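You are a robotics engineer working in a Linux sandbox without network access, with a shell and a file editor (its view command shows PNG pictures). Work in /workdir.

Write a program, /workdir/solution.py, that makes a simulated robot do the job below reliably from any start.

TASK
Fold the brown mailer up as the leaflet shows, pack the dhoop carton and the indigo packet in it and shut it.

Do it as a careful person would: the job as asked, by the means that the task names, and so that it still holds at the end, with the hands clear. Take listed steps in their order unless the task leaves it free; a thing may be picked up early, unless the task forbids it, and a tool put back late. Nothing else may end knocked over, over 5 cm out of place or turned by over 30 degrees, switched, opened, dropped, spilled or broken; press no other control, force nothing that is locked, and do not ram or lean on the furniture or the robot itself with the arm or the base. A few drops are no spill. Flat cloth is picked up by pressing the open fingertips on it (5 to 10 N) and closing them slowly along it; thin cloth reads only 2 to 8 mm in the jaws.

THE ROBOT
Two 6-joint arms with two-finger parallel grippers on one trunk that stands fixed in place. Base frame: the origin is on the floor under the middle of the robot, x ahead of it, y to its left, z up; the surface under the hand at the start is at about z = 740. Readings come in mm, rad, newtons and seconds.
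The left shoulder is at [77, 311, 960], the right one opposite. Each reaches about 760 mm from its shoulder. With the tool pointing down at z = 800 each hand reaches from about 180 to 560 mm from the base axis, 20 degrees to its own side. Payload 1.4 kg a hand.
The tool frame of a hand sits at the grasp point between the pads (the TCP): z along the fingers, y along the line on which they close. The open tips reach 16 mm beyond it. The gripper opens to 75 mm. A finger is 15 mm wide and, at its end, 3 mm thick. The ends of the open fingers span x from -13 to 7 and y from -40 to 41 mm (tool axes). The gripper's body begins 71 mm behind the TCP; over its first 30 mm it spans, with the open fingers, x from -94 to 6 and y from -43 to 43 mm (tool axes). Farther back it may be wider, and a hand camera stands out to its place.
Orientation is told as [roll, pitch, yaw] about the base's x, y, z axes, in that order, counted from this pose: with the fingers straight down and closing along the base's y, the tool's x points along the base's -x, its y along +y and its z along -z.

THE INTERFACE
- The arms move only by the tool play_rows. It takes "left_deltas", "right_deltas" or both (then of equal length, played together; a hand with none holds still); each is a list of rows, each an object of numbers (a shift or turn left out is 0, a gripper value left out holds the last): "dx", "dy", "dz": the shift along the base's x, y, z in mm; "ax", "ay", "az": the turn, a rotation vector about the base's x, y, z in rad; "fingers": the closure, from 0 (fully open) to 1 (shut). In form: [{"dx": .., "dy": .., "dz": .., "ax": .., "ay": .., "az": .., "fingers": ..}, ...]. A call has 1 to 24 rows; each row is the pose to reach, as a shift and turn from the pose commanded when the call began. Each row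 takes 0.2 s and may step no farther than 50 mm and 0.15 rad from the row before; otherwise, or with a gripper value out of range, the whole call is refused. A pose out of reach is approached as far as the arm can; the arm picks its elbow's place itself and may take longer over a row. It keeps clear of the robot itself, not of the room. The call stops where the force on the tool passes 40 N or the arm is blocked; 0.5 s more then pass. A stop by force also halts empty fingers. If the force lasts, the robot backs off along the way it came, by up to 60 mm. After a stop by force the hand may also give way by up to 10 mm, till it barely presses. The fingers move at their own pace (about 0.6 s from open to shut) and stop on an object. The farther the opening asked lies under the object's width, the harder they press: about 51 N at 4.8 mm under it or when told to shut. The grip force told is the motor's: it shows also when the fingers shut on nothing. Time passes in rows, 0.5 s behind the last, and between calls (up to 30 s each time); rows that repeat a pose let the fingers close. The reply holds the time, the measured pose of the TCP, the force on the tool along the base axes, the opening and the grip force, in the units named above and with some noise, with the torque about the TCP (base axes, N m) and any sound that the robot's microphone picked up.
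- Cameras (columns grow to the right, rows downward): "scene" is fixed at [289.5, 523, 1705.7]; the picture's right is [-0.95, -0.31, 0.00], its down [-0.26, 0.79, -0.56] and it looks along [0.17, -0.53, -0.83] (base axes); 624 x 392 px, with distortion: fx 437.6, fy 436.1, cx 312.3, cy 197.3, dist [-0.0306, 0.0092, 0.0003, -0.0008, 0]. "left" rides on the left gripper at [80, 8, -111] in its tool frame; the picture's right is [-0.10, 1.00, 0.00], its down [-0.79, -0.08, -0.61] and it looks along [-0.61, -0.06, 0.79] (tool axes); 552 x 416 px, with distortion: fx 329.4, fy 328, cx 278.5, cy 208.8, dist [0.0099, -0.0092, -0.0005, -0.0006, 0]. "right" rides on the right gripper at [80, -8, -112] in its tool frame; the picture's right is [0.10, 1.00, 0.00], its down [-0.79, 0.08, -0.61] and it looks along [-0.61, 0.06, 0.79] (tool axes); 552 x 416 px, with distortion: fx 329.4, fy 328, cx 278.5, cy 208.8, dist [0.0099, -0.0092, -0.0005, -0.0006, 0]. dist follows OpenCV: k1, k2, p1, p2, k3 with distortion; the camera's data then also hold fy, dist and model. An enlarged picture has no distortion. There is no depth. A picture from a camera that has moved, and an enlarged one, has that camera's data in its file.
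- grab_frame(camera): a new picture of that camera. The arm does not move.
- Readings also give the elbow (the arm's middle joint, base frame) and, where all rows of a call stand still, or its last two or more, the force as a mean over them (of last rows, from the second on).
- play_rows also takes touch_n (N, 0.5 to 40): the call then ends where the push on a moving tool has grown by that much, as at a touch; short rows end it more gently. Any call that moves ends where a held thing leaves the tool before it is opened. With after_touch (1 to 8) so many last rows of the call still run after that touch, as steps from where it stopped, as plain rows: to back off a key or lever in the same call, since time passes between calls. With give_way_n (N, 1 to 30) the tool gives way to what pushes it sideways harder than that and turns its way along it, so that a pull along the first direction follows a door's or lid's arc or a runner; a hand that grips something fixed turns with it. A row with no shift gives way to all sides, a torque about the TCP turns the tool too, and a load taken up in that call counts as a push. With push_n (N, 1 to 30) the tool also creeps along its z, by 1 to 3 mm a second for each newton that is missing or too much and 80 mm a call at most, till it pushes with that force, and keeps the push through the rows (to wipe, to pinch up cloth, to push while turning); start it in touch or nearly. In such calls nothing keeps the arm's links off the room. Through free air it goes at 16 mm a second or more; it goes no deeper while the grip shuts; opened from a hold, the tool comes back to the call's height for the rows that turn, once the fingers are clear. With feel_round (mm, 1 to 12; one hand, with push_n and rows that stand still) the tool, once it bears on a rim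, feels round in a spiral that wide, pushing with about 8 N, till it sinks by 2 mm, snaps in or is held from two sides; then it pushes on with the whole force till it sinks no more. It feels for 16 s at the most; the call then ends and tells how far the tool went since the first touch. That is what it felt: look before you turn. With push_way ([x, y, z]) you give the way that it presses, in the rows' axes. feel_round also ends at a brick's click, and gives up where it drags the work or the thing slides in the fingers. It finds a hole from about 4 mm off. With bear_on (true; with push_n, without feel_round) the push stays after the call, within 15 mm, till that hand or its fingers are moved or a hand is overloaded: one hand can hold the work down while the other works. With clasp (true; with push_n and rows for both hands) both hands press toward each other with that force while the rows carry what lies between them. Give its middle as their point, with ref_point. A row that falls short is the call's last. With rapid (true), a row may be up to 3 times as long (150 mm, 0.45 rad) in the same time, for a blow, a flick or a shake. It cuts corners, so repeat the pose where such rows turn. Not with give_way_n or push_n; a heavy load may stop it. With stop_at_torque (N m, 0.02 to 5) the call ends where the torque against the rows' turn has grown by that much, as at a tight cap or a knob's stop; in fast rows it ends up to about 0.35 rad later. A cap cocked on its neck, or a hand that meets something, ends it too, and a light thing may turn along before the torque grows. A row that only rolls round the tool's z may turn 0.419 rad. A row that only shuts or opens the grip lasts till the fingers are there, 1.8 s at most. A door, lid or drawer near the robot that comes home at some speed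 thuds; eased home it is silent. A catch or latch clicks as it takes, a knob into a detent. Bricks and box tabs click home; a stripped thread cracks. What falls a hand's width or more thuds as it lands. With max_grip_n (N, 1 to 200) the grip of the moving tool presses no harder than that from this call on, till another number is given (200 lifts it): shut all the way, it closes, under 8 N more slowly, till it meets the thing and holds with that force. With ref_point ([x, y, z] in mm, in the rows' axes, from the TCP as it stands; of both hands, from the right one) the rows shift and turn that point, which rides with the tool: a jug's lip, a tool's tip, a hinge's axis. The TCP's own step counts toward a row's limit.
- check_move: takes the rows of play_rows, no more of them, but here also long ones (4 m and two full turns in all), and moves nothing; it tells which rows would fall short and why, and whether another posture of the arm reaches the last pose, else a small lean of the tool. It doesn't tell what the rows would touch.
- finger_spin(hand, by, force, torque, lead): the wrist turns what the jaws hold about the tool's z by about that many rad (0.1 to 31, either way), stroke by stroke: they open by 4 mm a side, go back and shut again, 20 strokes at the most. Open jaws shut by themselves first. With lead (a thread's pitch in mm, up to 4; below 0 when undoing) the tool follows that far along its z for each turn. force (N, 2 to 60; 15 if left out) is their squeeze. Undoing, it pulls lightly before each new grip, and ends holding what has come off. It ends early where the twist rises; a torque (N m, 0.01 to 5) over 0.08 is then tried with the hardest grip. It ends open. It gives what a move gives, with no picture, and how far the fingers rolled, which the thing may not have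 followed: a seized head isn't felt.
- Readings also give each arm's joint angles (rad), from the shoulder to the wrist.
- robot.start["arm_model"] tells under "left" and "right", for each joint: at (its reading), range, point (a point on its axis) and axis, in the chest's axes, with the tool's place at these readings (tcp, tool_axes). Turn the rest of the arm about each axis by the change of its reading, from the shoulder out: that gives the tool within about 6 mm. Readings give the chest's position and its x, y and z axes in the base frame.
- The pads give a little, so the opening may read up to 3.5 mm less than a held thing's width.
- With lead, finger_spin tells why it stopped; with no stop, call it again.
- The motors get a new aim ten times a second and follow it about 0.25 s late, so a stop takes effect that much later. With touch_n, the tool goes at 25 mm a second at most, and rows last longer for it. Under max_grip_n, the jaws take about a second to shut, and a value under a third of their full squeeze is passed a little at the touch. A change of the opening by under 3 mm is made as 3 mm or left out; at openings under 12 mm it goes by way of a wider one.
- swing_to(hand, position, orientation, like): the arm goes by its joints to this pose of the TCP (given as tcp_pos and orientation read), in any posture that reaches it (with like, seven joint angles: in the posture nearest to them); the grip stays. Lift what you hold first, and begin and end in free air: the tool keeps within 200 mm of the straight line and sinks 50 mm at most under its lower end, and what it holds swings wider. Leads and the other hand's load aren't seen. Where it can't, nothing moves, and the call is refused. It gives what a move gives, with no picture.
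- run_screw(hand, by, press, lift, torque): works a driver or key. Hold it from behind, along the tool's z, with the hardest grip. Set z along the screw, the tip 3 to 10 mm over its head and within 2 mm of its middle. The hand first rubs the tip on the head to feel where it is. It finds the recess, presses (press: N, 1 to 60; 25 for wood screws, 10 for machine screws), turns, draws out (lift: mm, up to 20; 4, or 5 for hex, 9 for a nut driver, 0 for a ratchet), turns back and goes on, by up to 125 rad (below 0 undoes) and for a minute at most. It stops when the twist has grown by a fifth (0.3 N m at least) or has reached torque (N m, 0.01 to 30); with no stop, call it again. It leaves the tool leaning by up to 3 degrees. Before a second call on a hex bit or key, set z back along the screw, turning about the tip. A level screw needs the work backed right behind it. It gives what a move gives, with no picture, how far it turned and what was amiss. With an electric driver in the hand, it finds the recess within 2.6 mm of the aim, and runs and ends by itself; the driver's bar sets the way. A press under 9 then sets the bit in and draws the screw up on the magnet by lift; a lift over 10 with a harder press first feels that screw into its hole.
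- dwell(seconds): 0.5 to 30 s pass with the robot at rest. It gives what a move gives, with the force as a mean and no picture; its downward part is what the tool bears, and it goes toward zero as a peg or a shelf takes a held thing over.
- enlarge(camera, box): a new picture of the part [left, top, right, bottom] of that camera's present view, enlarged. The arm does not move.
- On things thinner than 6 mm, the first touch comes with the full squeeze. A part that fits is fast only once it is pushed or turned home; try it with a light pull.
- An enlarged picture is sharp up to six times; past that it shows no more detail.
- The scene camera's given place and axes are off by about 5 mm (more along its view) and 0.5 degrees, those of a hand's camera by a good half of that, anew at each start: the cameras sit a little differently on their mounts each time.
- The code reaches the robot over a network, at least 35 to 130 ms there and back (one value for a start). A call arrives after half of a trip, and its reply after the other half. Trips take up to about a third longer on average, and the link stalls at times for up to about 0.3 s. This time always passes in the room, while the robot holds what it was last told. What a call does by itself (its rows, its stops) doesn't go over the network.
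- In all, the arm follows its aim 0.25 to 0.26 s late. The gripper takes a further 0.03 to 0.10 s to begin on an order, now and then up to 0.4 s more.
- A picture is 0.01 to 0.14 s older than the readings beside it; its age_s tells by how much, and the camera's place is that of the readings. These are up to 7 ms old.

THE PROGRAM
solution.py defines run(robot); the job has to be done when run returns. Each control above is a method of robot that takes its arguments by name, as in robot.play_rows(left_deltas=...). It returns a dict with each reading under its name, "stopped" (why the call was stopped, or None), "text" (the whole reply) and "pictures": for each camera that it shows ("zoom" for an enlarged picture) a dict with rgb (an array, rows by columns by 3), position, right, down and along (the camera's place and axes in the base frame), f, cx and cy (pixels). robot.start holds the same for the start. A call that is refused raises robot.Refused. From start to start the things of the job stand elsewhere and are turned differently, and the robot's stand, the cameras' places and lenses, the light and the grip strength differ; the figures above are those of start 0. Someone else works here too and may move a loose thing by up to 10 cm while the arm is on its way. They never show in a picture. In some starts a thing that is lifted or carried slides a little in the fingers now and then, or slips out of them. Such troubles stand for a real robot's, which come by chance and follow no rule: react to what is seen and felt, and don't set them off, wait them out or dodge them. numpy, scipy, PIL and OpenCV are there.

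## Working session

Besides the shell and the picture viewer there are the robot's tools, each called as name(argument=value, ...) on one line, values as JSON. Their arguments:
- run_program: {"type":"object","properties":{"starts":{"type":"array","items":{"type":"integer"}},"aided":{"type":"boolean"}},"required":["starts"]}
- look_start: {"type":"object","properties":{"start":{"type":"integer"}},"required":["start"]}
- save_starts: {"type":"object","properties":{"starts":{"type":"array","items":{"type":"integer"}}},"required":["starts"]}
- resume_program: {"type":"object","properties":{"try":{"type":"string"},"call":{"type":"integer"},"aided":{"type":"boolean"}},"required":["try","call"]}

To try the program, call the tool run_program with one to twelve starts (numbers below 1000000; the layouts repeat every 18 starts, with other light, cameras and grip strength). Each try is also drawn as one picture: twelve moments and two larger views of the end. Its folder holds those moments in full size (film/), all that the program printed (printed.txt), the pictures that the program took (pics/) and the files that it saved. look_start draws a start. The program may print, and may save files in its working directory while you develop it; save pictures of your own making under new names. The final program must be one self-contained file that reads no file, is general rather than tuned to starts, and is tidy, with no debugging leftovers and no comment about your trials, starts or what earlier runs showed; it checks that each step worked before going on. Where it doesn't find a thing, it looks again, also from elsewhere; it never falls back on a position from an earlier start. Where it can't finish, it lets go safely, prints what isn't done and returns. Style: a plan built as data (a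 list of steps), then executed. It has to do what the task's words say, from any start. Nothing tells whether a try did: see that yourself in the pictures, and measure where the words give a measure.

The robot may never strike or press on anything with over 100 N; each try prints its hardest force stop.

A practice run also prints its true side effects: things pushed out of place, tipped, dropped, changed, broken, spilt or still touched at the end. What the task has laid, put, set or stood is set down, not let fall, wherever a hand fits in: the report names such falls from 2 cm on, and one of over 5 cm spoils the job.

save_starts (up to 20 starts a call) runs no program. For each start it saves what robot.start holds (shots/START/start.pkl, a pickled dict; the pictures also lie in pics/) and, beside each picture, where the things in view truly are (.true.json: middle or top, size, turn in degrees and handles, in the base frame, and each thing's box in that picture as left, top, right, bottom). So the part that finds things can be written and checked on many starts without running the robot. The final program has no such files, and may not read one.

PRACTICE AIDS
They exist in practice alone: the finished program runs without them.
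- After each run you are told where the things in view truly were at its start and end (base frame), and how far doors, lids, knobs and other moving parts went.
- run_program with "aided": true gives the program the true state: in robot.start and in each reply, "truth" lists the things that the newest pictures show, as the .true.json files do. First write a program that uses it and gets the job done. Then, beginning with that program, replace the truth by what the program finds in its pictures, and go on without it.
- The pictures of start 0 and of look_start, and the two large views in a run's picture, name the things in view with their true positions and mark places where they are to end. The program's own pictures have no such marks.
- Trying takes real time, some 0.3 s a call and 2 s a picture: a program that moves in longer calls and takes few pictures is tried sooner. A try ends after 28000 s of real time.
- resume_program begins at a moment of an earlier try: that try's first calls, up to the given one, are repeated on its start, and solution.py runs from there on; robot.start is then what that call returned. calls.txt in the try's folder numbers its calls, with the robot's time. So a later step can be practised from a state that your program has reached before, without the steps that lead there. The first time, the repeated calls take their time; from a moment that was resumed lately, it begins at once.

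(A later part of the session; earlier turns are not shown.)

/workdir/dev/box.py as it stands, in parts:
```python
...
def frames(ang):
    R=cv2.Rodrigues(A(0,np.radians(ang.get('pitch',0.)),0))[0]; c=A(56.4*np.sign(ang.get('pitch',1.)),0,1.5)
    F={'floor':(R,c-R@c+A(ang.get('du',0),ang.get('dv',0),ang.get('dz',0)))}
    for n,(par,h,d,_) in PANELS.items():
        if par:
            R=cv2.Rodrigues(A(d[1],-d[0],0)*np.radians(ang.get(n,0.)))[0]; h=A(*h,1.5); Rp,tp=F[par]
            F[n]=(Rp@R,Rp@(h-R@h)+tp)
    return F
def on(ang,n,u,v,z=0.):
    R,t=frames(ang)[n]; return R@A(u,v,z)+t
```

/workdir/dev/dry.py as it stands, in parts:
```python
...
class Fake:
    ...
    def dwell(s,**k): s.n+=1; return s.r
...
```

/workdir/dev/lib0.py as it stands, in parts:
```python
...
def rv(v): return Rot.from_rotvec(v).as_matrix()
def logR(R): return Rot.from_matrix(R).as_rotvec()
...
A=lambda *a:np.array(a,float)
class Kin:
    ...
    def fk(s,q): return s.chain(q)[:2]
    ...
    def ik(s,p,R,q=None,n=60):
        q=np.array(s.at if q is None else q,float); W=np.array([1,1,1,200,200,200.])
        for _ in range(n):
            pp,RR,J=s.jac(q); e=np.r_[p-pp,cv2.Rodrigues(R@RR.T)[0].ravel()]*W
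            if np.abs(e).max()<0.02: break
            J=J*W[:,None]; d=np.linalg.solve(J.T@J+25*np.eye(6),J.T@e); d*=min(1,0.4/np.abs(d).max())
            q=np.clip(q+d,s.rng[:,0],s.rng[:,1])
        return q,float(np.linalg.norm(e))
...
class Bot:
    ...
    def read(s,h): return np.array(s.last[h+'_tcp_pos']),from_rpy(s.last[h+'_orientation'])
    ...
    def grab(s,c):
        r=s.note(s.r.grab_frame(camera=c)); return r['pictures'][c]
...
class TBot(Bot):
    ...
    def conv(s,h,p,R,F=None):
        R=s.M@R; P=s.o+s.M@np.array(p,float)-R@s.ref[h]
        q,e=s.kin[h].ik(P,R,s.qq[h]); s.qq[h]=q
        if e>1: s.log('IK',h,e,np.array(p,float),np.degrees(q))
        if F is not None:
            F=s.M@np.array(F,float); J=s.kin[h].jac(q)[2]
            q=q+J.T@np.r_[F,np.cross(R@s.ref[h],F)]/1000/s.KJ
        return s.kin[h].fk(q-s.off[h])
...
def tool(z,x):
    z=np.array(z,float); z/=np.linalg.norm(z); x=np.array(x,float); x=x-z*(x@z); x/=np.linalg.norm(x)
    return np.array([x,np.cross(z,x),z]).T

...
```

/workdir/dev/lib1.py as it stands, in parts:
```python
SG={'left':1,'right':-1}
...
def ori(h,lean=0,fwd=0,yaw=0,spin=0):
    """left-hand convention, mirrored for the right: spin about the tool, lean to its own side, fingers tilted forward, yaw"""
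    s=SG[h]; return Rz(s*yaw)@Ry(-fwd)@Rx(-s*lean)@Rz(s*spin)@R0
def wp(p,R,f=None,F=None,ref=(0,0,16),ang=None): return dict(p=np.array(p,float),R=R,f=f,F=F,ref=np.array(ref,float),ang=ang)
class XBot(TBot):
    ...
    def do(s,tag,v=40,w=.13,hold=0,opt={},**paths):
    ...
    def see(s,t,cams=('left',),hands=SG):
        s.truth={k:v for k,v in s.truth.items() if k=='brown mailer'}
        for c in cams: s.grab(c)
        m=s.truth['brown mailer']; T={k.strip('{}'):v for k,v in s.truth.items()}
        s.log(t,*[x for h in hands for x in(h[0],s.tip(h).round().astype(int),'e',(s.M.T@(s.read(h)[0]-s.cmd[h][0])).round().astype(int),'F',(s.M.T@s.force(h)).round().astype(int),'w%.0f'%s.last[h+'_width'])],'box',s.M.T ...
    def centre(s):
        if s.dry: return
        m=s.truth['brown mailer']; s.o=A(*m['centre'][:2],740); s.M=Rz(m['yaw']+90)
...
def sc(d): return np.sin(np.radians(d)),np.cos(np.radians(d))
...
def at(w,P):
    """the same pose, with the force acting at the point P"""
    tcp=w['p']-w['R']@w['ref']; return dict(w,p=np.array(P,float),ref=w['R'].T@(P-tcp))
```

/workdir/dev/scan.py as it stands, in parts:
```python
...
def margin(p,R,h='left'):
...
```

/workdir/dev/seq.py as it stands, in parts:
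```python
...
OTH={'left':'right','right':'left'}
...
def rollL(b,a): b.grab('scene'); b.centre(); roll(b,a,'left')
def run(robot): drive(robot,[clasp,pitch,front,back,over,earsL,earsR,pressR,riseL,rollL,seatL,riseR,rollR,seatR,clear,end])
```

View /tmp/a.png

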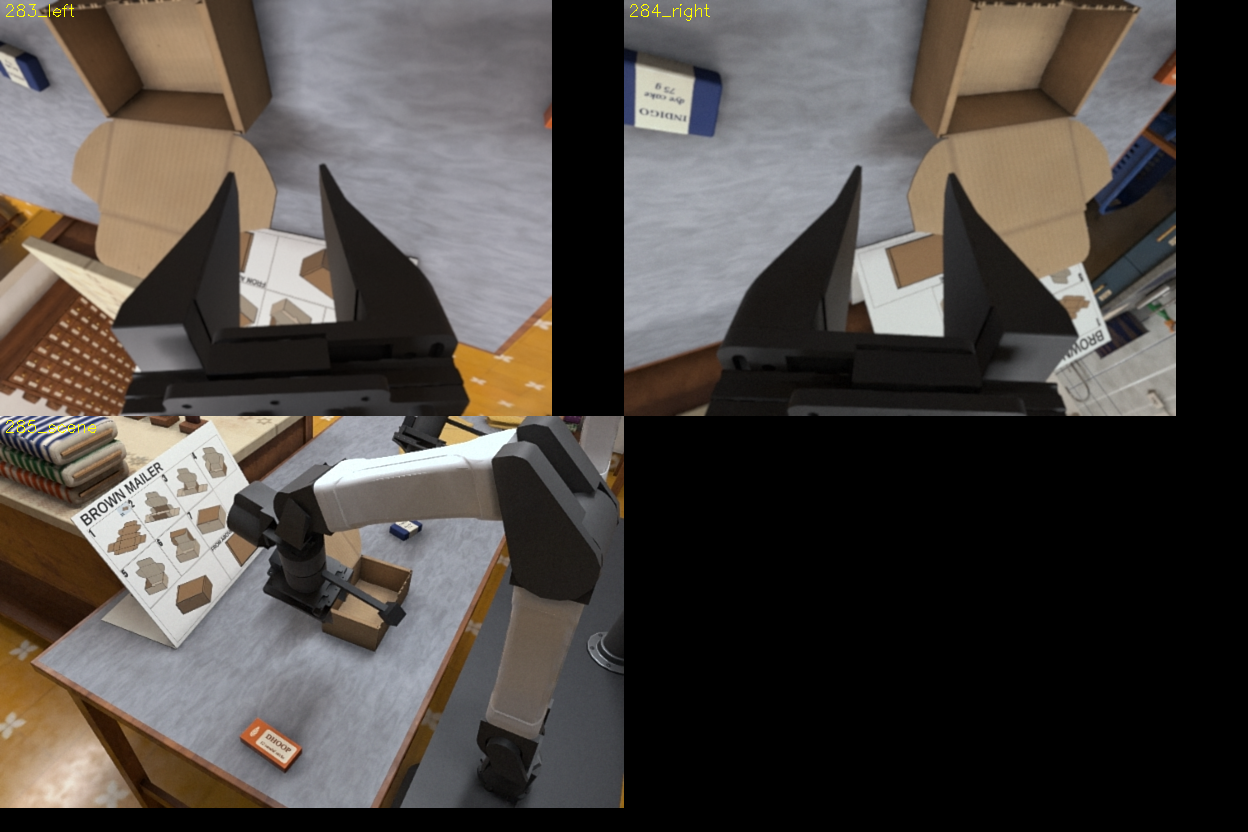

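```bash
cd /workdir && cat dev/scan.py dev/dry.py dev/geo.py dev/fitcol.py | cut -c1-260
```

```text
import sys; sys.path.insert(0,'/workdir/dev')
from geo import *
st=pickle.load(open('/workdir/shots/5/start.pkl','rb')); K={h:Kin(st['arm_model'][h],A(0,0,960.2)) for h in('left','right')}
def margin(p,R,h='left'):
    k=K[h]; best=-99
    az=np.arctan2(p[1]-(300 if h=='left' else -300),p[0]-60)
    for q0 in([az,1.2,1,.8,0,0],[az,1.2,1,0,0,0]):
        q,e=k.ik(np.array(p,float),R,np.clip(q0,k.rng[:,0],k.rng[:,1]))
        if e<1:
            a,r,g=spheres(k,q); d=np.stack([a[:,0]-164,np.maximum(a[:,2]-862,781-a[:,2])],1); sh=(np.linalg.norm(np.maximum(d,0),axis=1)+np.minimum(d.max(1),0)-r).min()
            return min(np.degrees(np.minimum(q-k.rng[:,0],k.rng[:,1]-q)).min(),sh)
    return best
import sys,os,json; sys.path.insert(0,'/workdir/dev')
from geo import *
n=sys.argv[1]; st=pickle.load(open(f'/workdir/shots/{n}/start.pkl','rb')); st['truth']=json.load(open(f'/workdir/shots/{n}/pics/000_scene.true.json'))['things']
show=sys.argv[2:]; ims=[]
class Fake:
    Refused=Exception; dry=True
    def __init__(s):
        s.start=st; s.r=dict(st); s.K={h:Kin(st['arm_model'][h],A(0,0,960.2)) for h in('left','right')}; s.q={h:s.K[h].at for h in s.K}; s.n=0; s.w={h:75 for h in s.K}; s.T={}; s.tag=''
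    def way(s,b,tag,W,ang):
        """W: hand -> (p,R,fingers) true tool pose in the box frame"""
        s.tag=tag
        for h,(p,R,f) in W.items():
            if f is not None: s.w[h]=75*(1-f)
            s.T[h]=(p,R,s.w[h])
        msg=[]
        for h in s.T:
            c=[x for x in clear(*s.T[h],ang) if x[0]<4][:2]
            if c: msg.append(h[0]+' '+', '.join('%s/%s %.0f'%(g,n,d) for d,g,n in c))
        if len(s.T)==2:
            from scipy.spatial import cKDTree
            P=[cl(w)[0]@R.T+p for p,R,w in s.T.values()]; d=cKDTree(P[0]).query(P[1])[0].min()
            if d<25: msg.append('hands %.0f'%d)
        if msg: print(' ',tag,' | '.join(msg))
        if tag in show: ims.append(draw(list(s.T.values()),ang)); cv2.putText(ims[-1],tag,(5,15),0,.5,(0,0,0))
    def play_rows(s,**k):
        s.n+=1; H=[h for h in s.K if h+'_deltas' in k]; base={h:(np.array(s.r[h+'_tcp_pos']),from_rpy(s.r[h+'_orientation'])) for h in H}; s.r=dict(s.r); w=[1e9,0,1e9,1e9,None,None]
        for i in range(len(k[H[0]+'_deltas'])):
            for h in H:
                d=k[h+'_deltas'][i]; p=base[h][0]+[d.get(x,0) for x in('dx','dy','dz')]; R=rv([d.get(x,0) for x in('ax','ay','az')])@base[h][1]
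                s.q[h],e=s.K[h].ik(p,R,s.q[h]); w[1]=max(w[1],e); s.r[h+'_tcp_pos']=p; s.r[h+'_orientation']=to_rpy(R); s.r[h+'_joint angles']=np.insert(s.q[h],2,0)
                m=np.degrees(np.minimum(s.q[h]-s.K[h].rng[:,0],s.K[h].rng[:,1]-s.q[h]))
                if m.min()<w[3]: w[3]=m.min(); w[5]=h[0]+'j%d'%(m.argmin()+1)
            (a,ra,ga),(c,rc,gc)=[spheres(s.K[h],s.q[h]) for h in s.K]; D=np.linalg.norm(a[:,None]-c[None],axis=2)-ra[:,None]-rc[None]
            if D.min()<w[0]: w[0]=D.min(); i,j=np.unravel_index(D.argmin(),D.shape); w[4]=(int(ga[i]),int(gc[j]))
            for a,r in((a,ra),(c,rc)):
                d=np.stack([a[:,0]-164,np.maximum(a[:,2]-862,781-a[:,2])],1); w[2]=min(w[2],(np.linalg.norm(np.maximum(d,0),axis=1)+np.minimum(d.max(1),0)-r).min())
        if w[0]<15 or w[1]>1 or w[2]<8 or w[3]<3: print('call',s.n,s.tag,'arms %.0f ik %.0f body %.0f lim %.0f'%tuple(w[:4]),*w[4:])
        return s.r
    def place(s,cmd):
        for h,(p,R) in cmd.items():
            s.r[h+'_tcp_pos']=p; s.r[h+'_orientation']=to_rpy(R)
            az=np.arctan2(p[1]-(300 if h=='left' else -300),p[0]-60); s.q[h]=s.K[h].ik(p,R,A(az,1.2,1.2,.8,0,0))[0]; s.r[h+'_joint angles']=np.insert(s.q[h],2,0)
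    def dwell(s,**k): s.n+=1; return s.r
    def grab_frame(s,camera): s.n+=1; return {'pictures':st['pictures'],'truth':st['truth']}
    def enlarge(s,camera,box): s.n+=1; return {'pictures':{'zoom':st['pictures'][camera]}}
os.makedirs('/tmp/dry',exist_ok=True); os.chdir('/tmp/dry'); open('log.txt','w')
g={}; exec(open('/workdir/solution.py').read(),g); f=Fake(); g['run'](f); print('calls',f.n); os.system('grep IK log.txt | head -5')
if ims: cv2.imwrite('/tmp/a.png',np.vstack(ims))
import sys; sys.path.insert(0,'/workdir/dev')
from lib0 import *
exec(open('/workdir/dev/box.py').read())
from fitcol import spheres
ZS=[16,8,0,-10,-20,-30,-40,-47,-54]; XL=np.interp(ZS,[-54,-50,-40,-20,0,16],[-94,-80,-60,-39,-21,-6]); TH=np.interp(ZS,[-54,-47,-40,-20,-10,0,16],[30,29,25,14,9.5,6,2])
def cloud(w):
    P=[];G=[]
    for s in(1,-1):
        for z,xl,th in zip(ZS,XL,TH):
            for x in np.linspace(xl,6,max(2,int((6-xl)/8))):
                for y in np.linspace(0,th,2+int(th/12)): P.append((x,s*(w/2+y),z)); G.append(('tip' if z>=0 else 'fing')+'+-'[s<0])
    def box(x0,x1,y0,y1,z0,z1,g,st=11):
        for x in np.linspace(x0,x1,2+int((x1-x0)/st)):
            for y in np.linspace(y0,y1,2+int((y1-y0)/st)):
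                for z in(z0,z1): P.append((x,y,z)); G.append(g)
    box(-94,6,-30-w/2,30+w/2,-68,-58,'plate'); box(-90,2,-45,45,-88,-70,'body'); box(67,93,-20,20,-130,-106,'cam'); box(-15,70,-10,10,-125,-116,'stalk')
    for z in range(-100,-200,-15):
        for a in np.arange(12)*np.pi/6: P.append((-44.6+31*np.cos(a),31*np.sin(a),z)); G.append('motor')
    return np.array(P),np.array(G)
_c={}
def cl(w):
    w=round(w/5)*5
    if w not in _c: _c[w]=cloud(w)
    return _c[w]
def pdist(P,poly):
    a=np.array(poly,float); b=np.roll(a,-1,0); d=b-a; q=P[:,None,:2]-a[None]
    t=np.clip((q*d).sum(2)/(d*d).sum(1),0,1); e=np.linalg.norm(q-t[...,None]*d,axis=2).min(1)
    c=((a[:,1]>P[:,1:2])!=(b[:,1]>P[:,1:2]))&(P[:,:1]<a[:,0]+(P[:,1:2]-a[:,1])*d[:,0]/np.where(d[:,1]==0,1e-9,d[:,1]))
    e[c.sum(1)%2==1]=0
    return e,P[:,2]-1.5
def clear(p,R,w,ang,skip=('tip',)):
    """least distance of the gripper (box frame) from each panel: list of (d,part,panel)"""
    P,G=cl(w); k=np.array([not g.startswith(skip) for g in G]); P=P[k]@R.T+p; G=G[k]; out=[]
    for n,(Rn,t) in frames(ang).items():
        e,z=pdist((P-t)@Rn,PANELS[n][3]); d=np.hypot(e,z)-1.5
        if w<5 and abs(Rn[:,2]@R[:,1])>.95 and abs((p-t)@Rn[:,2]-1.5)<3: d[np.char.startswith(G,'fing')]=99
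        i=d.argmin(); out.append((d[i],G[i],n))
    i=P[:,2].argmin(); out.append((P[i,2],G[i],'table'))
    return sorted(out)
def draw(items,ang,views=((-60,25),(0,0),(-90,0)),sc=1.1,size=(420,420)):
    ims=[]
    for az,el in views:
        a,e=np.radians([az,el]); f=A(np.cos(a)*np.cos(e),np.sin(a)*np.cos(e),-np.sin(e)); r=np.cross(f,A(0,0,1)) if el<89 else A(0,-1,0); r/=np.linalg.norm(r); d=np.cross(f,r)
        im=np.full((size[1],size[0],3),255,np.uint8); pr=lambda P:np.round(np.stack([(P-A(20,0,100))@r,(P-A(20,0,100))@d],-1)*sc+A(*size)/2).astype(np.int32)
        for n,(R,t) in frames(ang).items(): cv2.polylines(im,[pr(np.c_[PANELS[n][3],np.full(len(PANELS[n][3]),1.5)]@R.T+t)],True,(40,90,160),1,cv2.LINE_AA)
        for (p,R,w),c in zip(items,((200,0,0),(0,150,0))):
            for x in pr(cl(w)[0]@R.T+p): cv2.circle(im,tuple(map(int,x)),1,c,-1)
        ims.append(im)
    return np.hstack(ims)
import sys,re; sys.path.insert(0,'dev')
from lib0 import *
from scipy.optimize import least_squares
np.set_printoptions(suppress=True,linewidth=200,precision=1)
def first(t,key):
    m=re.search(r'\(row (\d+): ([^;]*); short by ([\d.]+)',t)
    return (int(m[1]),float(m[3])) if m and key in m[2] else None
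def spheres(k,q):
    p,R,P,X,F=k.chain(q); T=lambda *a:p+R@A(*a)
    ax=X[4]; w=T(-44.6,0,-166)   # j5 axis meets the tool axis
    ax=ax*np.sign((P[4]-w)@ax)
    G=[([T(0,0,10),T(-4,0,-2)],7),([T(-12,0,-22),T(-30,0,-30)],15),([T(-20,0,-55),T(-45,0,-55),T(-70,0,-60)],24),
       ([T(x,y,-76) for x in(-10,-45,-80) for y in(-28,0,28)],16),([T(-44.6,0,z) for z in(-100,-125,-150,-175)],31),
       ([T(80,0,-118)],16),([T(x,0,-120) for x in(0,20,40,60)],6),([w+ax*45,w+ax*65],32),
       ([P[3],(P[3]+w+ax*55)/2+ax*20],38),([P[3]+(P[2]-P[3])*t for t in(.15,.3,.45,.6,.8)],36)]
    return np.array([c for g,r in G for c in g]),np.array([r for g,r in G for c in g],float),np.array([i for i,(g,r) in enumerate(G) for c in g])
if __name__=='__main__':
    o,m,q0=pickle.load(open('dev/probe_arm.pkl','rb')); K={h:Kin(m[h],A(0,0,960.2)) for h in m}; D=[]
    for L,qr,t in o:
        f=first(t,'other arm')
        if not f or f[0]<2: continue
        p,R=L[f[0]-1]; q,e=K['left'].ik(p+A(0,min(f[1],14),0),R,q0['left'])
        if e>1: continue
        a,ra,ga=spheres(K['left'],q); c,rc,gc=spheres(K['right'],qr); D.append(np.linalg.norm(a[:,None]-c[None],axis=2)-ra[:,None]-rc[None])
    D=np.array(D); print(len(D),len(o)); mn=D.reshape(len(D),-1); print('raw',np.percentile(mn.min(1),[2,10,25,50,75,90,98]))
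    i=mn.argmin(1); A_,B_=ga[i//len(ga)],ga[i%len(ga)]
    for g in range(10): s=(A_==g)|(B_==g); print(g,s.sum(),np.percentile(mn.min(1)[s],[10,50,90]) if s.any() else '')
    r=least_squares(lambda x:np.r_[(D-x[ga][:,None]-x[ga][None]).reshape(len(D),-1).min(1),(x-5)*.5],np.zeros(10),loss='soft_l1',f_scale=4); print(r.x,np.percentile(r.fun[:-10],[2,10,25,50,75,90,98]))
    o,m,q0=pickle.load(open('dev/probe_body.pkl','rb')); k=Kin(m['left'],A(0,0,960.2)); out=[]
    for P,t in o[300:]:
        f=first(t,'body')
        if not f or f[0]<2: continue
        p,R=P['left'][f[0]-1]; q,e=k.ik(p+A(min(f[1],11),0,0),R,q0['left']); a,ra,ga=spheres(k,q); out.append((a,ra))
    def sd(x,a,ra):
        d=np.stack([a[:,0]-x[0],np.maximum(a[:,2]-x[2],x[1]-a[:,2])],1); return (np.linalg.norm(np.maximum(d,0),axis=1)+np.minimum(d.max(1),0)-ra).min()
    r=least_squares(lambda x:[sd(x,*s) for s in out],[150,880,920],loss='soft_l1',f_scale=3); print(len(out),r.x,np.percentile(r.fun,[2,10,25,50,75,90,98]))
```

```bash
cd /workdir && cat > /tmp/s.py <<'E'
import sys; sys.path.insert(0,'/workdir/dev')
from scan import *
for X in (350,390):
  for xs in(1,-1):
    print('X',X,'xs',xs)
    for al in(0,15,30,45,60,75,90):
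        row=[]
        for ps in(49,60,70,80,90,105,120,135,150,165):
            R,t=frames({'back wall':90,'lid':ps-90})['lid']; a=np.radians(al)
            T=R@tool((-np.cos(a),-np.sin(a),0),(xs*np.sin(a),-xs*np.cos(a),0)); p=R@A(121.5+75,65,1.5)+t+A(X,0,740)
            row.append(margin(p,T))
        print(al,np.round(row).astype(int))
E
python3 /tmp/s.py
```

```text
X 350 xs 1
0 [-99 -99 -99   2 -99 -99 -99 -99 -99 -22]
15 [-99 -99   8   6   4   1   0   1   6 -99]
30 [-99   4  10   9   7   6   6   8   8 -99]
45 [-99  13  11  10   9   8   9  12   1 -99]
60 [ 11   9   7   7   6   7   9  12 -99 -99]
75 [-99 -99 -99 -99 -99 -99   2   7 -99 -99]
90 [-99 -99 -99 -99 -99 -99 -99 -99 -99 -99]
X 350 xs -1
0 [-99 -99 -99   2  20  41  61  49  37 -22]
15 [-99 -99 -99  17  33  55  50  35  25 -20]
30 [-99 -99  12  30  45  58  40  25  15 -99]
45 [-99   7  26  43  47  49  32  18   7 -99]
60 [  4  24  26  29  33  38  27  15 -99 -99]
75 [  9  11  14  16  18  22  26  13 -99 -99]
90 [  7   8   8   8   5 -99 -99 -99 -99 -99]
X 390 xs 1
0 [-99 -99 -99   4   2 -99 -99 -99   0  -1]
15 [-99 -99 -99   8   6   4   4   5   9 -99]
30 [-99 -99  11  10   9   8   8  10  14 -99]
45 [-99   7  12  11  10  10  11  13  10 -99]
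60 [  5  11   9   9   8   9  11  14   9 -99]
75 [-99 -99 -99 -99 -99 -99   4   9   8 -99]
90 [-99 -99 -99 -99 -99 -99 -99 -99 -99 -99]
X 390 xs -1
0 [-99 -99 -99 -99  13  38  60  54  41   9]
15 [-99 -99 -99   7  27  52  57  41  29  -4]
30 [-99 -99 -99  22  40  59  47  31  20 -99]
45 [-99 -99  15  35  47  53  40  25  13 -99]
60 [-99  13  26  29  32  37  37  24   3 -99]
75 [  9  11  13  15  17  21  24  21 -99 -99]
90 [  6   7   7   8   8   6 -99 -99 -99 -99]
```

```bash
cd /workdir && python3 - <<'E'
s=open('dev/seq.py').read()
j=s.index("def run(robot)")
s=s[:j]+'''def LT(a,h,al,ps=None):
    g=dict(a)
    if ps is not None: g['lid']=ps-g['back wall']
    s,c=sc(al); return frames(g)['lid'][0]@tool((-c,-s*SG[h],0),(-1,0,0))
def LP(a,h,s,v,n): return on(a,'lid',121.5+s,SG[h]*v,1.5+n)
def LH(a,h,f,F=None,back=0,ps=None,al=62,s=72,v=78,n=0):
    T=LT(a,h,al,ps); return wp(LP(a,h,s,v,n)-back*T[:,2],T,f,F,(0,0,0),a)
def fingerA(a,T,P,w,F):
    Rl=frames(a)['lid'][0]; return wp(P,T,1-w/75,F,(0,np.sign(T[:,1]@Rl[:,2])*(w/2+1),16),a)
def WF(a,h,W,w,F=0,r=35,gap=0,al=72,s0=52):
    g=a(**{h[0]+'w':W}); s,c=sc(W); d=2.5+gap
    return fingerA(g,LT(g,h,al),LP(g,h,s0,82.2+r*c+d*s,r*s-d*c),w,F*frames(g)[h+' lid wing'][0][:,2])
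def TF(a,h,W,w,F=0,r=35,gap=0,v=25,lean=20):
    g=a(T=W); s,c=sc(W); d=2.5+gap; sl,cl=sc(lean); T=frames(g)['lid'][0]@tool((-cl,-sl*SG[h],0),(0,SG[h],0))
    return fingerA(g,T,LP(g,h,109.3+r*c+d*s,v,r*s-d*c),w,F*frames(g)['tuck flap'][0][:,2])
def lidup(b,a):
    b.grab('scene'); b.centre(); b.ang.update({'back wall':89,'front wall':89,'lid':-40})
    if b.dry: b.o=A(389,5,740)
    h='right'
    b.do('a',right=[LH(a(L=-34),h,.2,back=110,ps=64),LH(a(L=-34),h,.2,ps=64)],hold=1); b.see('at',(h,'scene'),[h])
    b.do('b',right=[LH(a(L=-25),h,1)],hold=3); b.see('grip',('scene',),[h])
    b.do('c',right=[LH(a(L=L),h,1,(0,0,-1)) for L in(-15,-5,5,12)],hold=1); b.see('up',('scene',),[h])
def flap(b,a):
    h='left'; H=lambda w:LH(w['ang'],'right',1,A(0,0,-1)-.4*w['F'])
    b.do('a',left=[TF(a,h,0,55,r=110,gap=25),TF(a,h,0,55,gap=15)],hold=1); b.see('at',(h,'scene'))
    for P in(((0,55,1),(20,55,5),(45,55,5)),((70,55,5),(95,55,4),(120,52,4)),((140,38,3),(160,24,1))):
        W=[TF(a,h,*x) for x in P]; b.do('b',left=W,right=[H(w) for w in W],v=12,hold=1); b.see('s',('scene',))
    W=[TF(a,h,178,0,gap=1.5)]; b.do('c',left=W,right=[H(w) for w in W],hold=4); b.see('pinch',(h,'scene')); b.r.dwell(seconds=14)
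    b.do('d',left=[TF(a,h,*x) for x in((150,40),(125,55),(100,60))]+[TF(a,h,100,60,gap=20),TF(a,h,100,60,gap=70)],v=15,hold=1); b.see('rel',(h,'scene'))
def wing(b,a,h,H):
    b.do('a',**{h:[WF(a,h,0,55,r=110,gap=25),WF(a,h,0,55,gap=15)]},hold=1); b.see('at',(h,'scene'))
    for P in(((0,55,1),(20,55,3.5),(45,55,3.5)),((70,55,3),(95,55,3),(120,52,3)),((140,38,2),(160,24,1))):
        W=[WF(a,h,*x) for x in P]; b.do('b',**{h:W,OTH[h]:[H(w['ang'],A(0,0,-1)-.4*w['F']) for w in W]},v=12,hold=1); b.see('s',('scene',))
    b.do('c',**{h:[WP(a(**{h[0]+'w':178}),h)]},hold=4); b.see('pinch',(h,'scene'))
def WP(g,h,F=None,f=1,back=0): T=LT(g,h,72); return wp(LP(g,h,52,47,1.5)-back*T[:,2],T,f,F,ang=g)
def wingL(b,a):
    b.do('z',left=[wp((40,230,260),ori('left',50),.3)]); wing(b,a,'left',lambda g,F:LH(g,'right',1,F))
def wingR(b,a):
    b.do('z',right=[LH(a(),'right',.5)],hold=2); b.do('z',right=[LH(a(),'right',.5,back=90)]); b.see('free',('scene',))
    wing(b,a,'right',lambda g,F:WP(g,'left',F)); b.r.dwell(seconds=12)
    b.do('d',right=[WF(a,'right',*x) for x in((150,40),(125,55),(100,60))]+[WF(a,'right',100,60,gap=20),WF(a,'right',100,60,gap=70)],v=15,hold=1); b.see('rel',('right','scene'))
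'''+s[j:]
s=s.replace("clear,end","clear,lidup,flap,wingL,wingR,end")
open('dev/seq.py','w').write(s)
E
./mk seq runs/048:lidup 2>&1 | cut -c1-150
```

```text
resume runs/048_start5 250
IK right 100.9 [121.5, -175.1, 172.0] [1.1, 77.7, 7.2, 88.0, 28.2, -90.3]
IK right 271.4 [98.8, -78.0, 125.6] [12.2, 118.0, 2.0, 88.0, 24.7, -71.7]
IK right 274.4 [89.1, -78.0, 131.3] [12.3, 118.0, 2.0, 88.0, 24.7, -71.8]
IK right 289.7 [77.4, -78.0, 135.8] [12.9, 118.0, 2.0, 88.0, 26.1, -71.5]
IK right 306.7 [65.1, -78.0, 138.2] [13.5, 118.0, 2.0, 88.0, 27.6, -71.5]
== lidup
== flap
  b0 l fing-/tuck flap 2
  b1 r fing+/tuck flap 1 | l fing-/tuck flap 1
  b2 r fing+/tuck flap -1
  b0 r fing+/tuck flap -0
  b1 r fing+/tuck flap 4
  b2 r fing+/tuck flap -1
  b0 r fing+/tuck flap 2
  b1 r fing+/tuck flap 1
  c0 l fing+/lid 1, fing+/tuck flap 1
  d0 r fing+/tuck flap -0
  d1 r fing+/tuck flap -1
  d2 r fing+/tuck flap 3
  d3 r fing+/tuck flap 3
  d4 r fing+/tuck flap 3
== wingL
  z0 r fing+/tuck flap 3
call 25 z0 arms 255 ik 0 body 168 lim 1 (0, 9) lj4
  a0 r fing+/tuck flap 3
  a1 r fing+/tuck flap 3
  b0 r fing+/tuck flap 3 | l fing-/left lid wing 2
  b1 r fing+/tuck flap 3 | l fing-/left lid wing -0
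  b2 r fing+/tuck flap 3
  b0 r fing+/tuck flap 3
  b1 r fing+/tuck flap 3
  b2 r fing+/tuck flap 3
  b0 r fing+/tuck flap 3 | l fing-/tuck flap 2
  b1 r fing+/tuck flap 3 | l fing-/tuck flap 3
  c0 r fing+/tuck flap 3 | l fing-/tuck flap 2
== wingR
  z0 r fing+/tuck flap -1 | l fing-/tuck flap 2
  z0 l fing-/tuck flap 2
  a0 l fing-/tuck flap 2
  a1 l fing-/tuck flap 2
call 41 a1 arms 265 ik 0 body 174 lim 2 (0, 2) rj6
  b0 r fing+/right lid wing 2 | l fing-/tuck flap 2
  b1 r fing+/right lid wing -0 | l fing-/tuck flap 2
  b2 l fing-/tuck flap 2
  b0 l fing-/tuck flap 2
  b1 l fing-/tuck flap 2
  b2 l fing-/tuck flap 2
  b0 r fing+/tuck flap 2 | l fing-/tuck flap 2
  b1 r fing+/tuck flap 3 | l fing-/tuck flap 2
  c0 r fing+/tuck flap 2 | l fing-/tuck flap 2
  d0 r fing+/tuck flap 2 | l fing-/tuck flap 2
  d1 l fing-/tuck flap 2
  d2 l fing-/tuck flap 2
  d3 l fing-/tuck flap 2
  d4 l fing-/tuck flap 2
== end
calls 56
```

```bash
cd /workdir && python3 - <<'E'
s=open('dev/lib0.py').read()
s=s.replace("        q,e=s.kin[h].ik(P,R,s.qq[h]); s.qq[h]=q\n","""        p0,R_=s.kin[h].fk(s.qq[h]); d=logR(R@R_.T); n=1+int(np.linalg.norm(d)/.3); q=s.qq[h]
        for i in range(1,n+1): q,e=s.kin[h].ik(p0+(P-p0)*i/n,rv(d*i/n)@R_,q)
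        s.qq[h]=q
""")
open('dev/lib0.py','w').write(s)
s=open('dev/seq.py').read()
s=s.replace("al=62,s=72,v=78,n=0","al=66,s=55,v=80,n=0").replace("al=72,s0=52","al=70,s0=46").replace("T=LT(g,h,72); return wp(LP(g,h,52,47,1.5)","T=LT(g,h,70); return wp(LP(g,h,46,49,1.5)")
s=s.replace("b.do('z',left=[wp((40,230,260),ori('left',50),.3)]); ","")
open('dev/seq.py','w').write(s)
E
./mk seq runs/048:lidup 2>&1 | cut -c1-150
```

```text
resume runs/048_start5 250
IK right 159.5 [108.7, -180.5, 151.9] [-0.4, 70.9, 25.6, 88.0, 25.0, -94.1]
== lidup
  a1 r plate/right lid wing -0
call 2 a1 arms 296 ik 9 body 182 lim 0 (0, 0) rj4
  b0 r plate/right lid wing -1
  c0 r plate/right lid wing -1
  c1 r plate/right lid wing -1
  c2 r plate/right lid wing -1
  c3 r plate/right lid wing -1
== flap
  a0 r plate/right lid wing -1
  a1 r plate/right lid wing -1
  b0 r plate/right lid wing -1 | l fing-/tuck flap 2
  b1 r plate/right lid wing -1 | l fing-/tuck flap 1
  b2 r plate/right lid wing -1
  b0 r plate/right lid wing -1
  b1 r plate/right lid wing -1
  b2 r plate/right lid wing -1
  b0 r plate/right lid wing -1
  b1 r plate/right lid wing -1, fing+/tuck flap -0
  c0 r plate/right lid wing -1 | l fing+/lid 1, fing+/tuck flap 1
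  d0 r plate/right lid wing -1, fing+/tuck flap 2
  d1 r plate/right lid wing -1, fing+/tuck flap 4
  d2 r plate/right lid wing -1
  d3 r plate/right lid wing -1
  d4 r plate/right lid wing -1
== wingL
  a0 r plate/right lid wing -1
  a1 r plate/right lid wing -1
  b0 r plate/right lid wing -1 | l fing-/left lid wing 2
  b1 r plate/right lid wing -1 | l fing-/left lid wing -1
  b2 r plate/right lid wing -1
  b0 r plate/right lid wing -1
  b1 r plate/right lid wing -1
  b2 r plate/right lid wing -1
  b0 r plate/right lid wing -1
  b1 r plate/right lid wing -1 | l fing-/tuck flap -0
  c0 r plate/right lid wing -1 | l fing+/tuck flap -1
== wingR
  z0 r plate/right lid wing -1 | l fing+/tuck flap -1
  z0 l fing+/tuck flap -1
  a0 l fing+/tuck flap -1
  a1 l fing+/tuck flap -1
  b0 r fing+/right lid wing 2 | l fing+/tuck flap -1
  b1 r fing+/right lid wing -1 | l fing+/tuck flap -1
  b2 l fing+/tuck flap -1
  b0 l fing+/tuck flap -1
  b1 l fing+/tuck flap -1
  b2 l fing+/tuck flap -1
  b0 l fing+/tuck flap -1
  b1 r fing+/tuck flap -0 | l fing+/tuck flap -1
  c0 r fing+/tuck flap -1 | l fing+/tuck flap -1
  d0 r fing+/tuck flap 2 | l fing+/tuck flap -1
  d1 l fing+/tuck flap -1
  d2 l fing+/tuck flap -1
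  d3 l fing+/tuck flap -1
  d4 l fing+/tuck flap -1
== end
calls 55
```

```bash
cd /workdir && python3 - <<'E'
s=open('dev/seq.py').read()
s=s.replace("al=66,s=55,v=80,n=0","al=76,s=68,v=84,n=0").replace("back=110,ps=64","back=85,ps=66").replace(".2,ps=64)",".2,ps=66)")
s=s.replace("r=35,gap=0,v=25,lean=20","r=35,gap=0,v=0,lean=20")
s=s.replace("H=lambda w:LH(w['ang'],'right',1,A(0,0,-1)-.4*w['F'])","H=lambda w:at(LH(w['ang'],'right',1,A(0,0,-.5)-.6*w['F']),w['p'])")
s=s.replace("[H(w['ang'],A(0,0,-1)-.4*w['F']) for w in W]","[at(H(w['ang'],-.6*w['F']),w['p']) for w in W]")
s=s.replace("al=70,s0=46","al=74,s0=46").replace("T=LT(g,h,70); return wp(LP(g,h,46,49,1.5)","T=LT(g,h,74); return wp(LP(g,h,46,54,1.5)")
open('dev/seq.py','w').write(s)
E
./mk seq runs/048:lidup b1 2>&1 | cut -c1-150 | uniq -c -f2
```

```text
      1 resume runs/048_start5 250
      1 IK right 75.9 [104.9, -166.5, 141.1] [-0.9, 71.2, 37.1, 88.0, 15.4, -99.6]
      1 IK left 5.9 [42.7, 0.0, 287.1] [36.9, 52.5, 11.7, 88.0, 81.2, -51.4]
      1 IK left 463.2 [47.2, 0.0, 211.6] [36.5, 118.0, 2.0, 88.0, 81.0, -51.8]
      1 IK left 457.3 [32.5, 0.0, 208.7] [37.7, 118.0, 2.0, 88.0, 81.3, -50.6]
      1 IK left 451.7 [20.8, 0.0, 205.2] [38.6, 118.0, 2.0, 88.0, 81.7, -49.7]
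      1 == lidup
      1   a1 r plate/right lid wing 4
      1 call 2 a1 arms 300 ik 9 body 182 lim 0 (0, 0) rj4
      5   b0 r plate/right lid wing 3
      1 == flap
      2   a0 r plate/right lid wing 3
      1   b0 r plate/right lid wing 3 | l fing-/tuck flap 2
      1   b1 r plate/right lid wing 3 | l fing-/tuck flap 1
      6   b2 r plate/right lid wing 3
      1   c0 r plate/right lid wing 3 | l fing+/lid 1, fing+/tuck flap 1
      5   d0 r plate/right lid wing 3
      1 == wingL
      2   a0 r plate/right lid wing 3
      1 call 26 a1 arms 70 ik 3 body 120 lim 0 (8, 0) lj6
      1   b0 r plate/right lid wing 3 | l fing-/left lid wing 2
      1   b1 r plate/right lid wing 3 | l fing-/left lid wing -1
      5   b2 r plate/right lid wing 3
      1   b1 r plate/right lid wing 3 | l fing-/tuck flap 2
      1   c0 r plate/right lid wing 3
      1 == wingR
      1   z0 r plate/right lid wing 3
      1 call 41 a1 arms 256 ik 0 body 172 lim 2 (3, 0) rj6
      1   b0 r fing+/right lid wing 2
      1   b1 r fing+/right lid wing -1
      1   b1 r fing+/tuck flap 2
      2 == end
```

View /tmp/a.png

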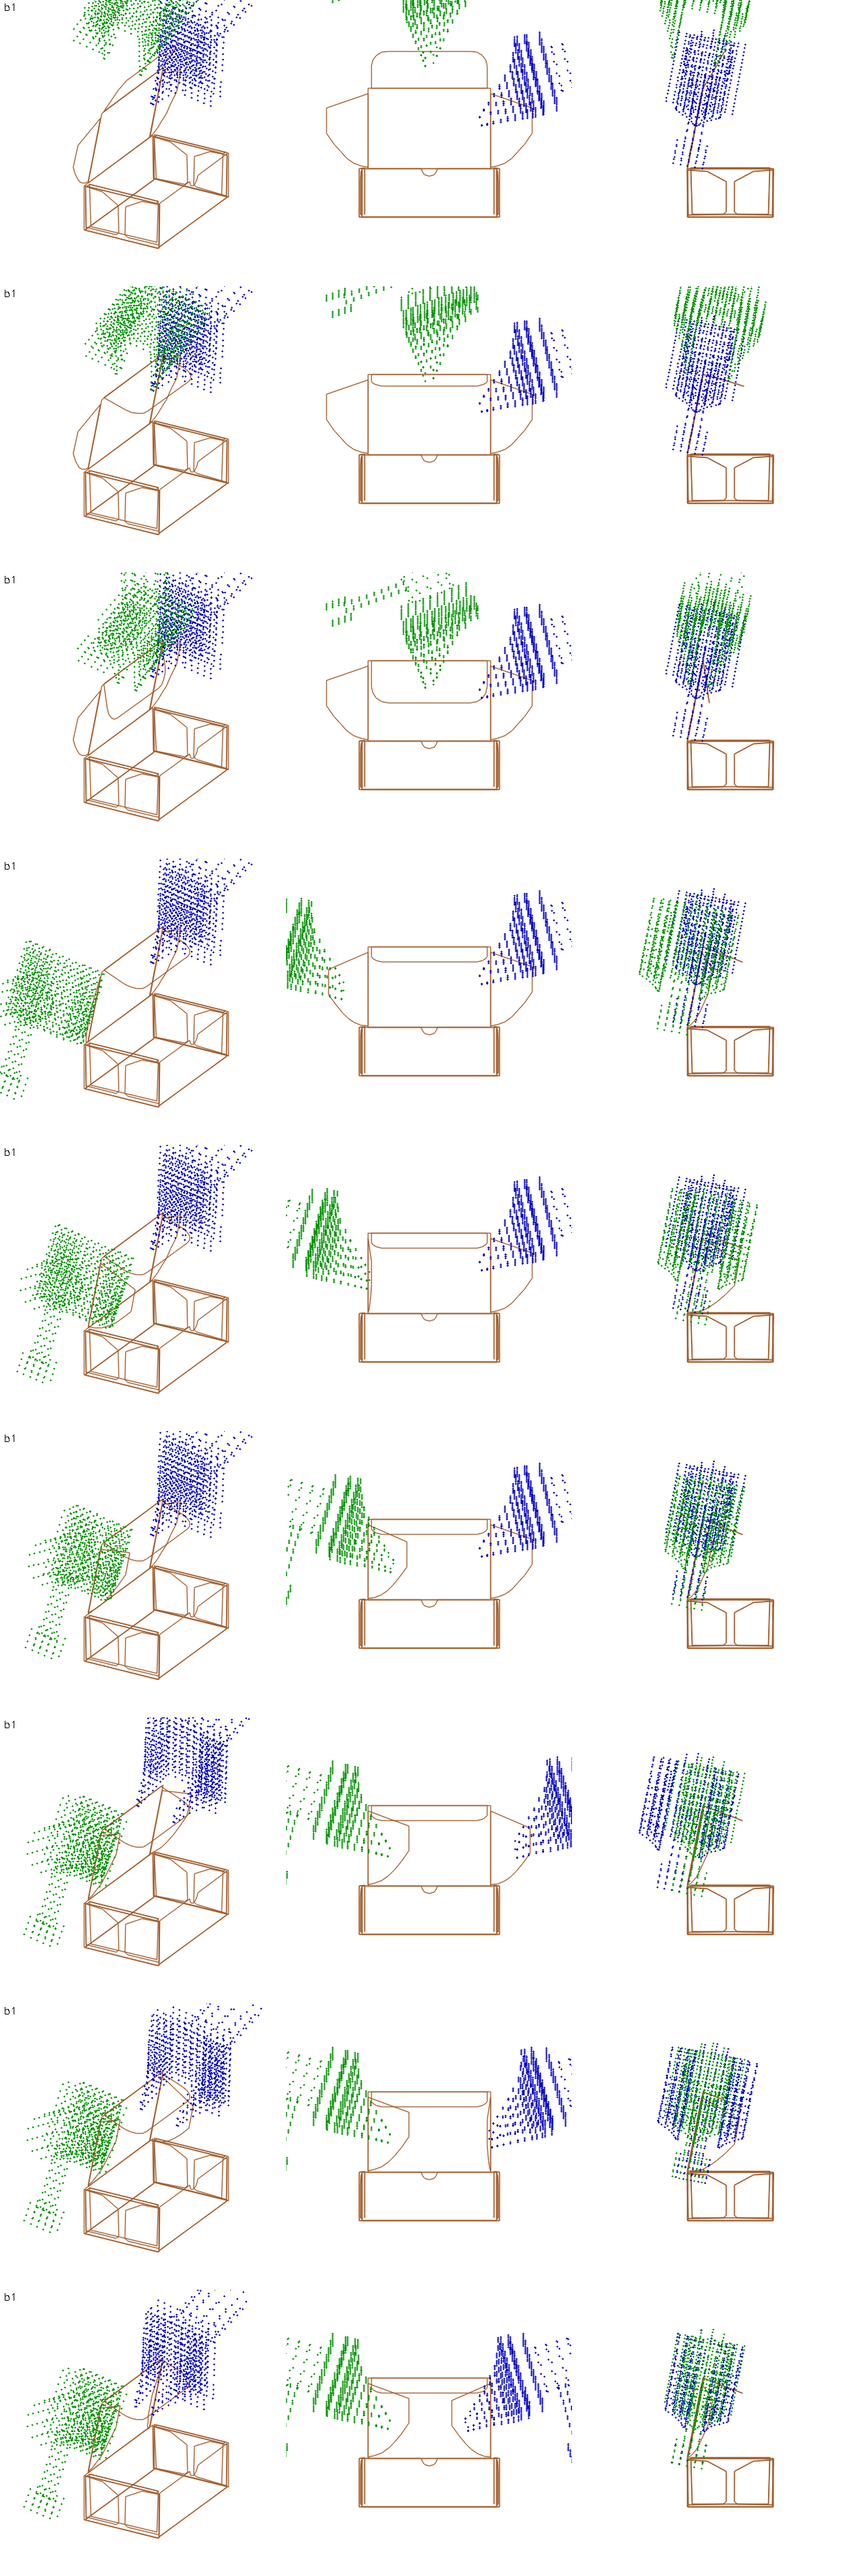

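```bash
cd /workdir && python3 - <<'E'
s=open('dev/seq.py').read()
s=s.replace("back=85,ps=66","back=72,ps=76").replace(".2,ps=66)",".2,ps=70)")
s=s.replace("r=35,gap=0,v=0,lean=20","r=35,gap=0,v=25,lean=48")
s=s.replace("T=frames(g)['lid'][0]@tool((-cl,-sl*SG[h],0),(0,SG[h],0))","T=LT(g,h,lean)")
s=s.replace("[TF(a,h,0,55,r=110,gap=25),TF(a,h,0,55,gap=15)]","[TF(a,h,0,55,r=50,v=150,gap=20),TF(a,h,0,55,gap=15)]")
s=s.replace("[TF(a,h,100,60,gap=20),TF(a,h,100,60,gap=70)]","[TF(a,h,100,60,gap=20),TF(a,h,100,60,gap=30,v=160)]")
s=s.replace("for L in(-15,-5,5,12)","for L in(-15,-5,5)").replace("WF(a,h,0,55,r=110,gap=25)","WF(a,h,0,55,r=80,gap=20)")
open('dev/seq.py','w').write(s)
E
./mk seq runs/048:lidup 2>&1 | cut -c1-150 | uniq -c -f2
```

```text
      1 resume runs/048_start5 250
      1 == lidup
      1   a1 r plate/right lid wing 4
      4   b0 r plate/right lid wing 3
      1 == flap
      1   a0 r plate/right lid wing 3
      1   a1 r plate/right lid wing 3 | l fing-/tuck flap 3
      1   b0 r plate/right lid wing 3 | l fing-/tuck flap 2
      1   b1 r plate/right lid wing 3 | l fing-/tuck flap -0
      6   b2 r plate/right lid wing 3
      1   c0 r plate/right lid wing 3 | l fing+/lid 1, fing+/tuck flap 2
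      5   d0 r plate/right lid wing 3
      1 == wingL
      2   a0 r plate/right lid wing 3
      1   b0 r plate/right lid wing 3 | l fing-/left lid wing 2
      1   b1 r plate/right lid wing 3 | l fing-/left lid wing -1
      5   b2 r plate/right lid wing 3
      1   b1 r plate/right lid wing 3 | l fing-/tuck flap 2
      1   c0 r plate/right lid wing 3
      1 == wingR
      1   z0 r plate/right lid wing 3
      1   b0 r fing+/right lid wing 2
      1   b1 r fing+/right lid wing -1
      1   b1 r fing+/tuck flap 2
      2 == end
```

resume_program(try="runs/048_start5", call=250, aided=true)

```text
start 5: the program ran to its end; ended at 441 s after 55 calls; force stops 0; side effects: order box lid is still touched; order box left dust is still touched; picture: runs/049_start5/film.png
truly, at the start (base frame, mm): brown mailer middle [393.0, 37.0, 741.0], turned -84.0 degrees; dhoop carton middle [391.0, 367.0, 749.0], turned 173.0 degrees; brown mailer inside top [397.0, 37.0, 743.0], turned -84.0 degrees; indigo packet middle [427.0, -303.0, 751.0], turned -109.0 degrees; brown mailer left wall top middle [376.0, 198.0, 741.0], turned to 0.0 degrees (shut 90.0, open 0.0); brown mailer left inner wall middle [373.0, 233.0, 741.0], turned to 0.0 degrees (shut 90.0, open 0.0); brown mailer left outer wall middle [380.0, 162.0, 741.0], turned to -0.0 degrees (shut 90.0, open 0.0); brown mailer left front ear middle [294.0, 142.0, 741.0], turned to -0.0 degrees (shut 90.0, open 0.0); brown mailer right front ear middle [317.0, -86.0, 741.0], turned to -0.0 degrees (shut 90.0, open 0.0); brown mailer left back ear middle [468.0, 160.0, 741.0], turned to 0.0 degrees (shut 90.0, open 0.0); brown mailer front wall middle [304.0, 28.0, 741.0], turned to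 0.0 degrees (shut 90.0, open 0.0); brown mailer right outer wall middle [406.0, -88.0, 741.0], turned to -0.0 degrees (shut 90.0, open 0.0); brown mailer right wall top middle [409.0, -124.0, 741.0], turned to 0.0 degrees (shut 90.0, open 0.0); brown mailer right inner wall middle [413.0, -159.0, 741.0], turned to 0.0 degrees (shut 90.0, open 0.0); brown mailer back wall middle [481.0, 46.0, 741.0], turned to -0.0 degrees (shut 90.0, open 0.0); brown mailer left lid wing middle [558.0, 161.0, 741.0], turned to 0.0 degrees (shut 90.0, open 0.0)
truly, at the end (base frame, mm): brown mailer middle [393.0, -8.0, 743.0], turned -86.0 degrees; dhoop carton middle [391.0, 367.0, 749.0], turned 173.0 degrees; brown mailer inside top [397.0, -7.0, 745.0], turned -86.0 degrees; indigo packet middle [427.0, -303.0, 751.0], turned -109.0 degrees; brown mailer left lid wing middle [438.0, 55.0, 862.0], turned to 172.0 degrees (shut 90.0, open 0.0); brown mailer left wall top middle [387.0, 83.0, 807.0], turned to 81.6 degrees (shut 90.0, open 0.0); brown mailer right lid wing middle [427.0, -80.0, 863.0], turned to 103.3 degrees (shut 90.0, open 0.0); brown mailer lid middle [445.0, -2.0, 863.0], turned to 1.8 degrees (shut 90.0, open 0.0); brown mailer right wall top middle [399.0, -97.0, 809.0], turned to 89.9 degrees (shut 90.0, open 0.0); brown mailer left outer wall middle [387.0, 86.0, 774.0], turned to 89.6 degrees (shut 90.0, open 0.0); brown mailer right outer wall middle [399.0, -101.0, 777.0], turned to 89.6 degrees (shut 90.0, open 0.0); brown mailer right inner wall middle [399.0, -93.0, 777.0], turned to 89.5 degrees (shut 90.0, open 0.0); brown mailer back wall middle [449.0, -3.0, 776.0], turned to 91.2 degrees (shut 90.0, open 0.0); brown mailer tuck flap middle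 [435.0, -2.0, 946.0], turned to 9.2 degrees (shut 90.0, open 0.0); brown mailer front wall middle [336.0, -11.0, 775.0], turned to 89.5 degrees (shut 90.0, open 0.0); mailer leaflet middle [780.0, 82.0, 873.0], turned -85.0 degrees
truly, parts that move: brown mailer left wall top turns from 90 (shut) to 0 (open) degrees: 0 at the start, 0 to 83.3 on the way, 81.6 at the end; brown mailer left inner wall turns from 90 (shut) to 0 (open) degrees: 0 at the start, 0 to 105.3 on the way, 97.7 at the end; brown mailer left outer wall turns from 90 (shut) to 0 (open) degrees: -0 at the start, -0 to 90.4 on the way, 89.6 at the end; brown mailer left front ear turns from 90 (shut) to 0 (open) degrees: -0 at the start, -0 to 90 on the way, 89.5 at the end; brown mailer right front ear turns from 90 (shut) to 0 (open) degrees: -0 at the start, -0 to 90.1 on the way, 89.5 at the end; brown mailer left back ear turns from 90 (shut) to 0 (open) degrees: 0 at the start, 0 to 0 on the way, 0 at the end; brown mailer front wall turns from 90 (shut) to 0 (open) degrees: 0 at the start, 0 to 89.5 on the way, 89.5 at the end; brown mailer right outer wall turns from 90 (shut) to 0 (open) degrees: -0 at the start, -0 to 90.4 on the way, 89.6 at the end
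```

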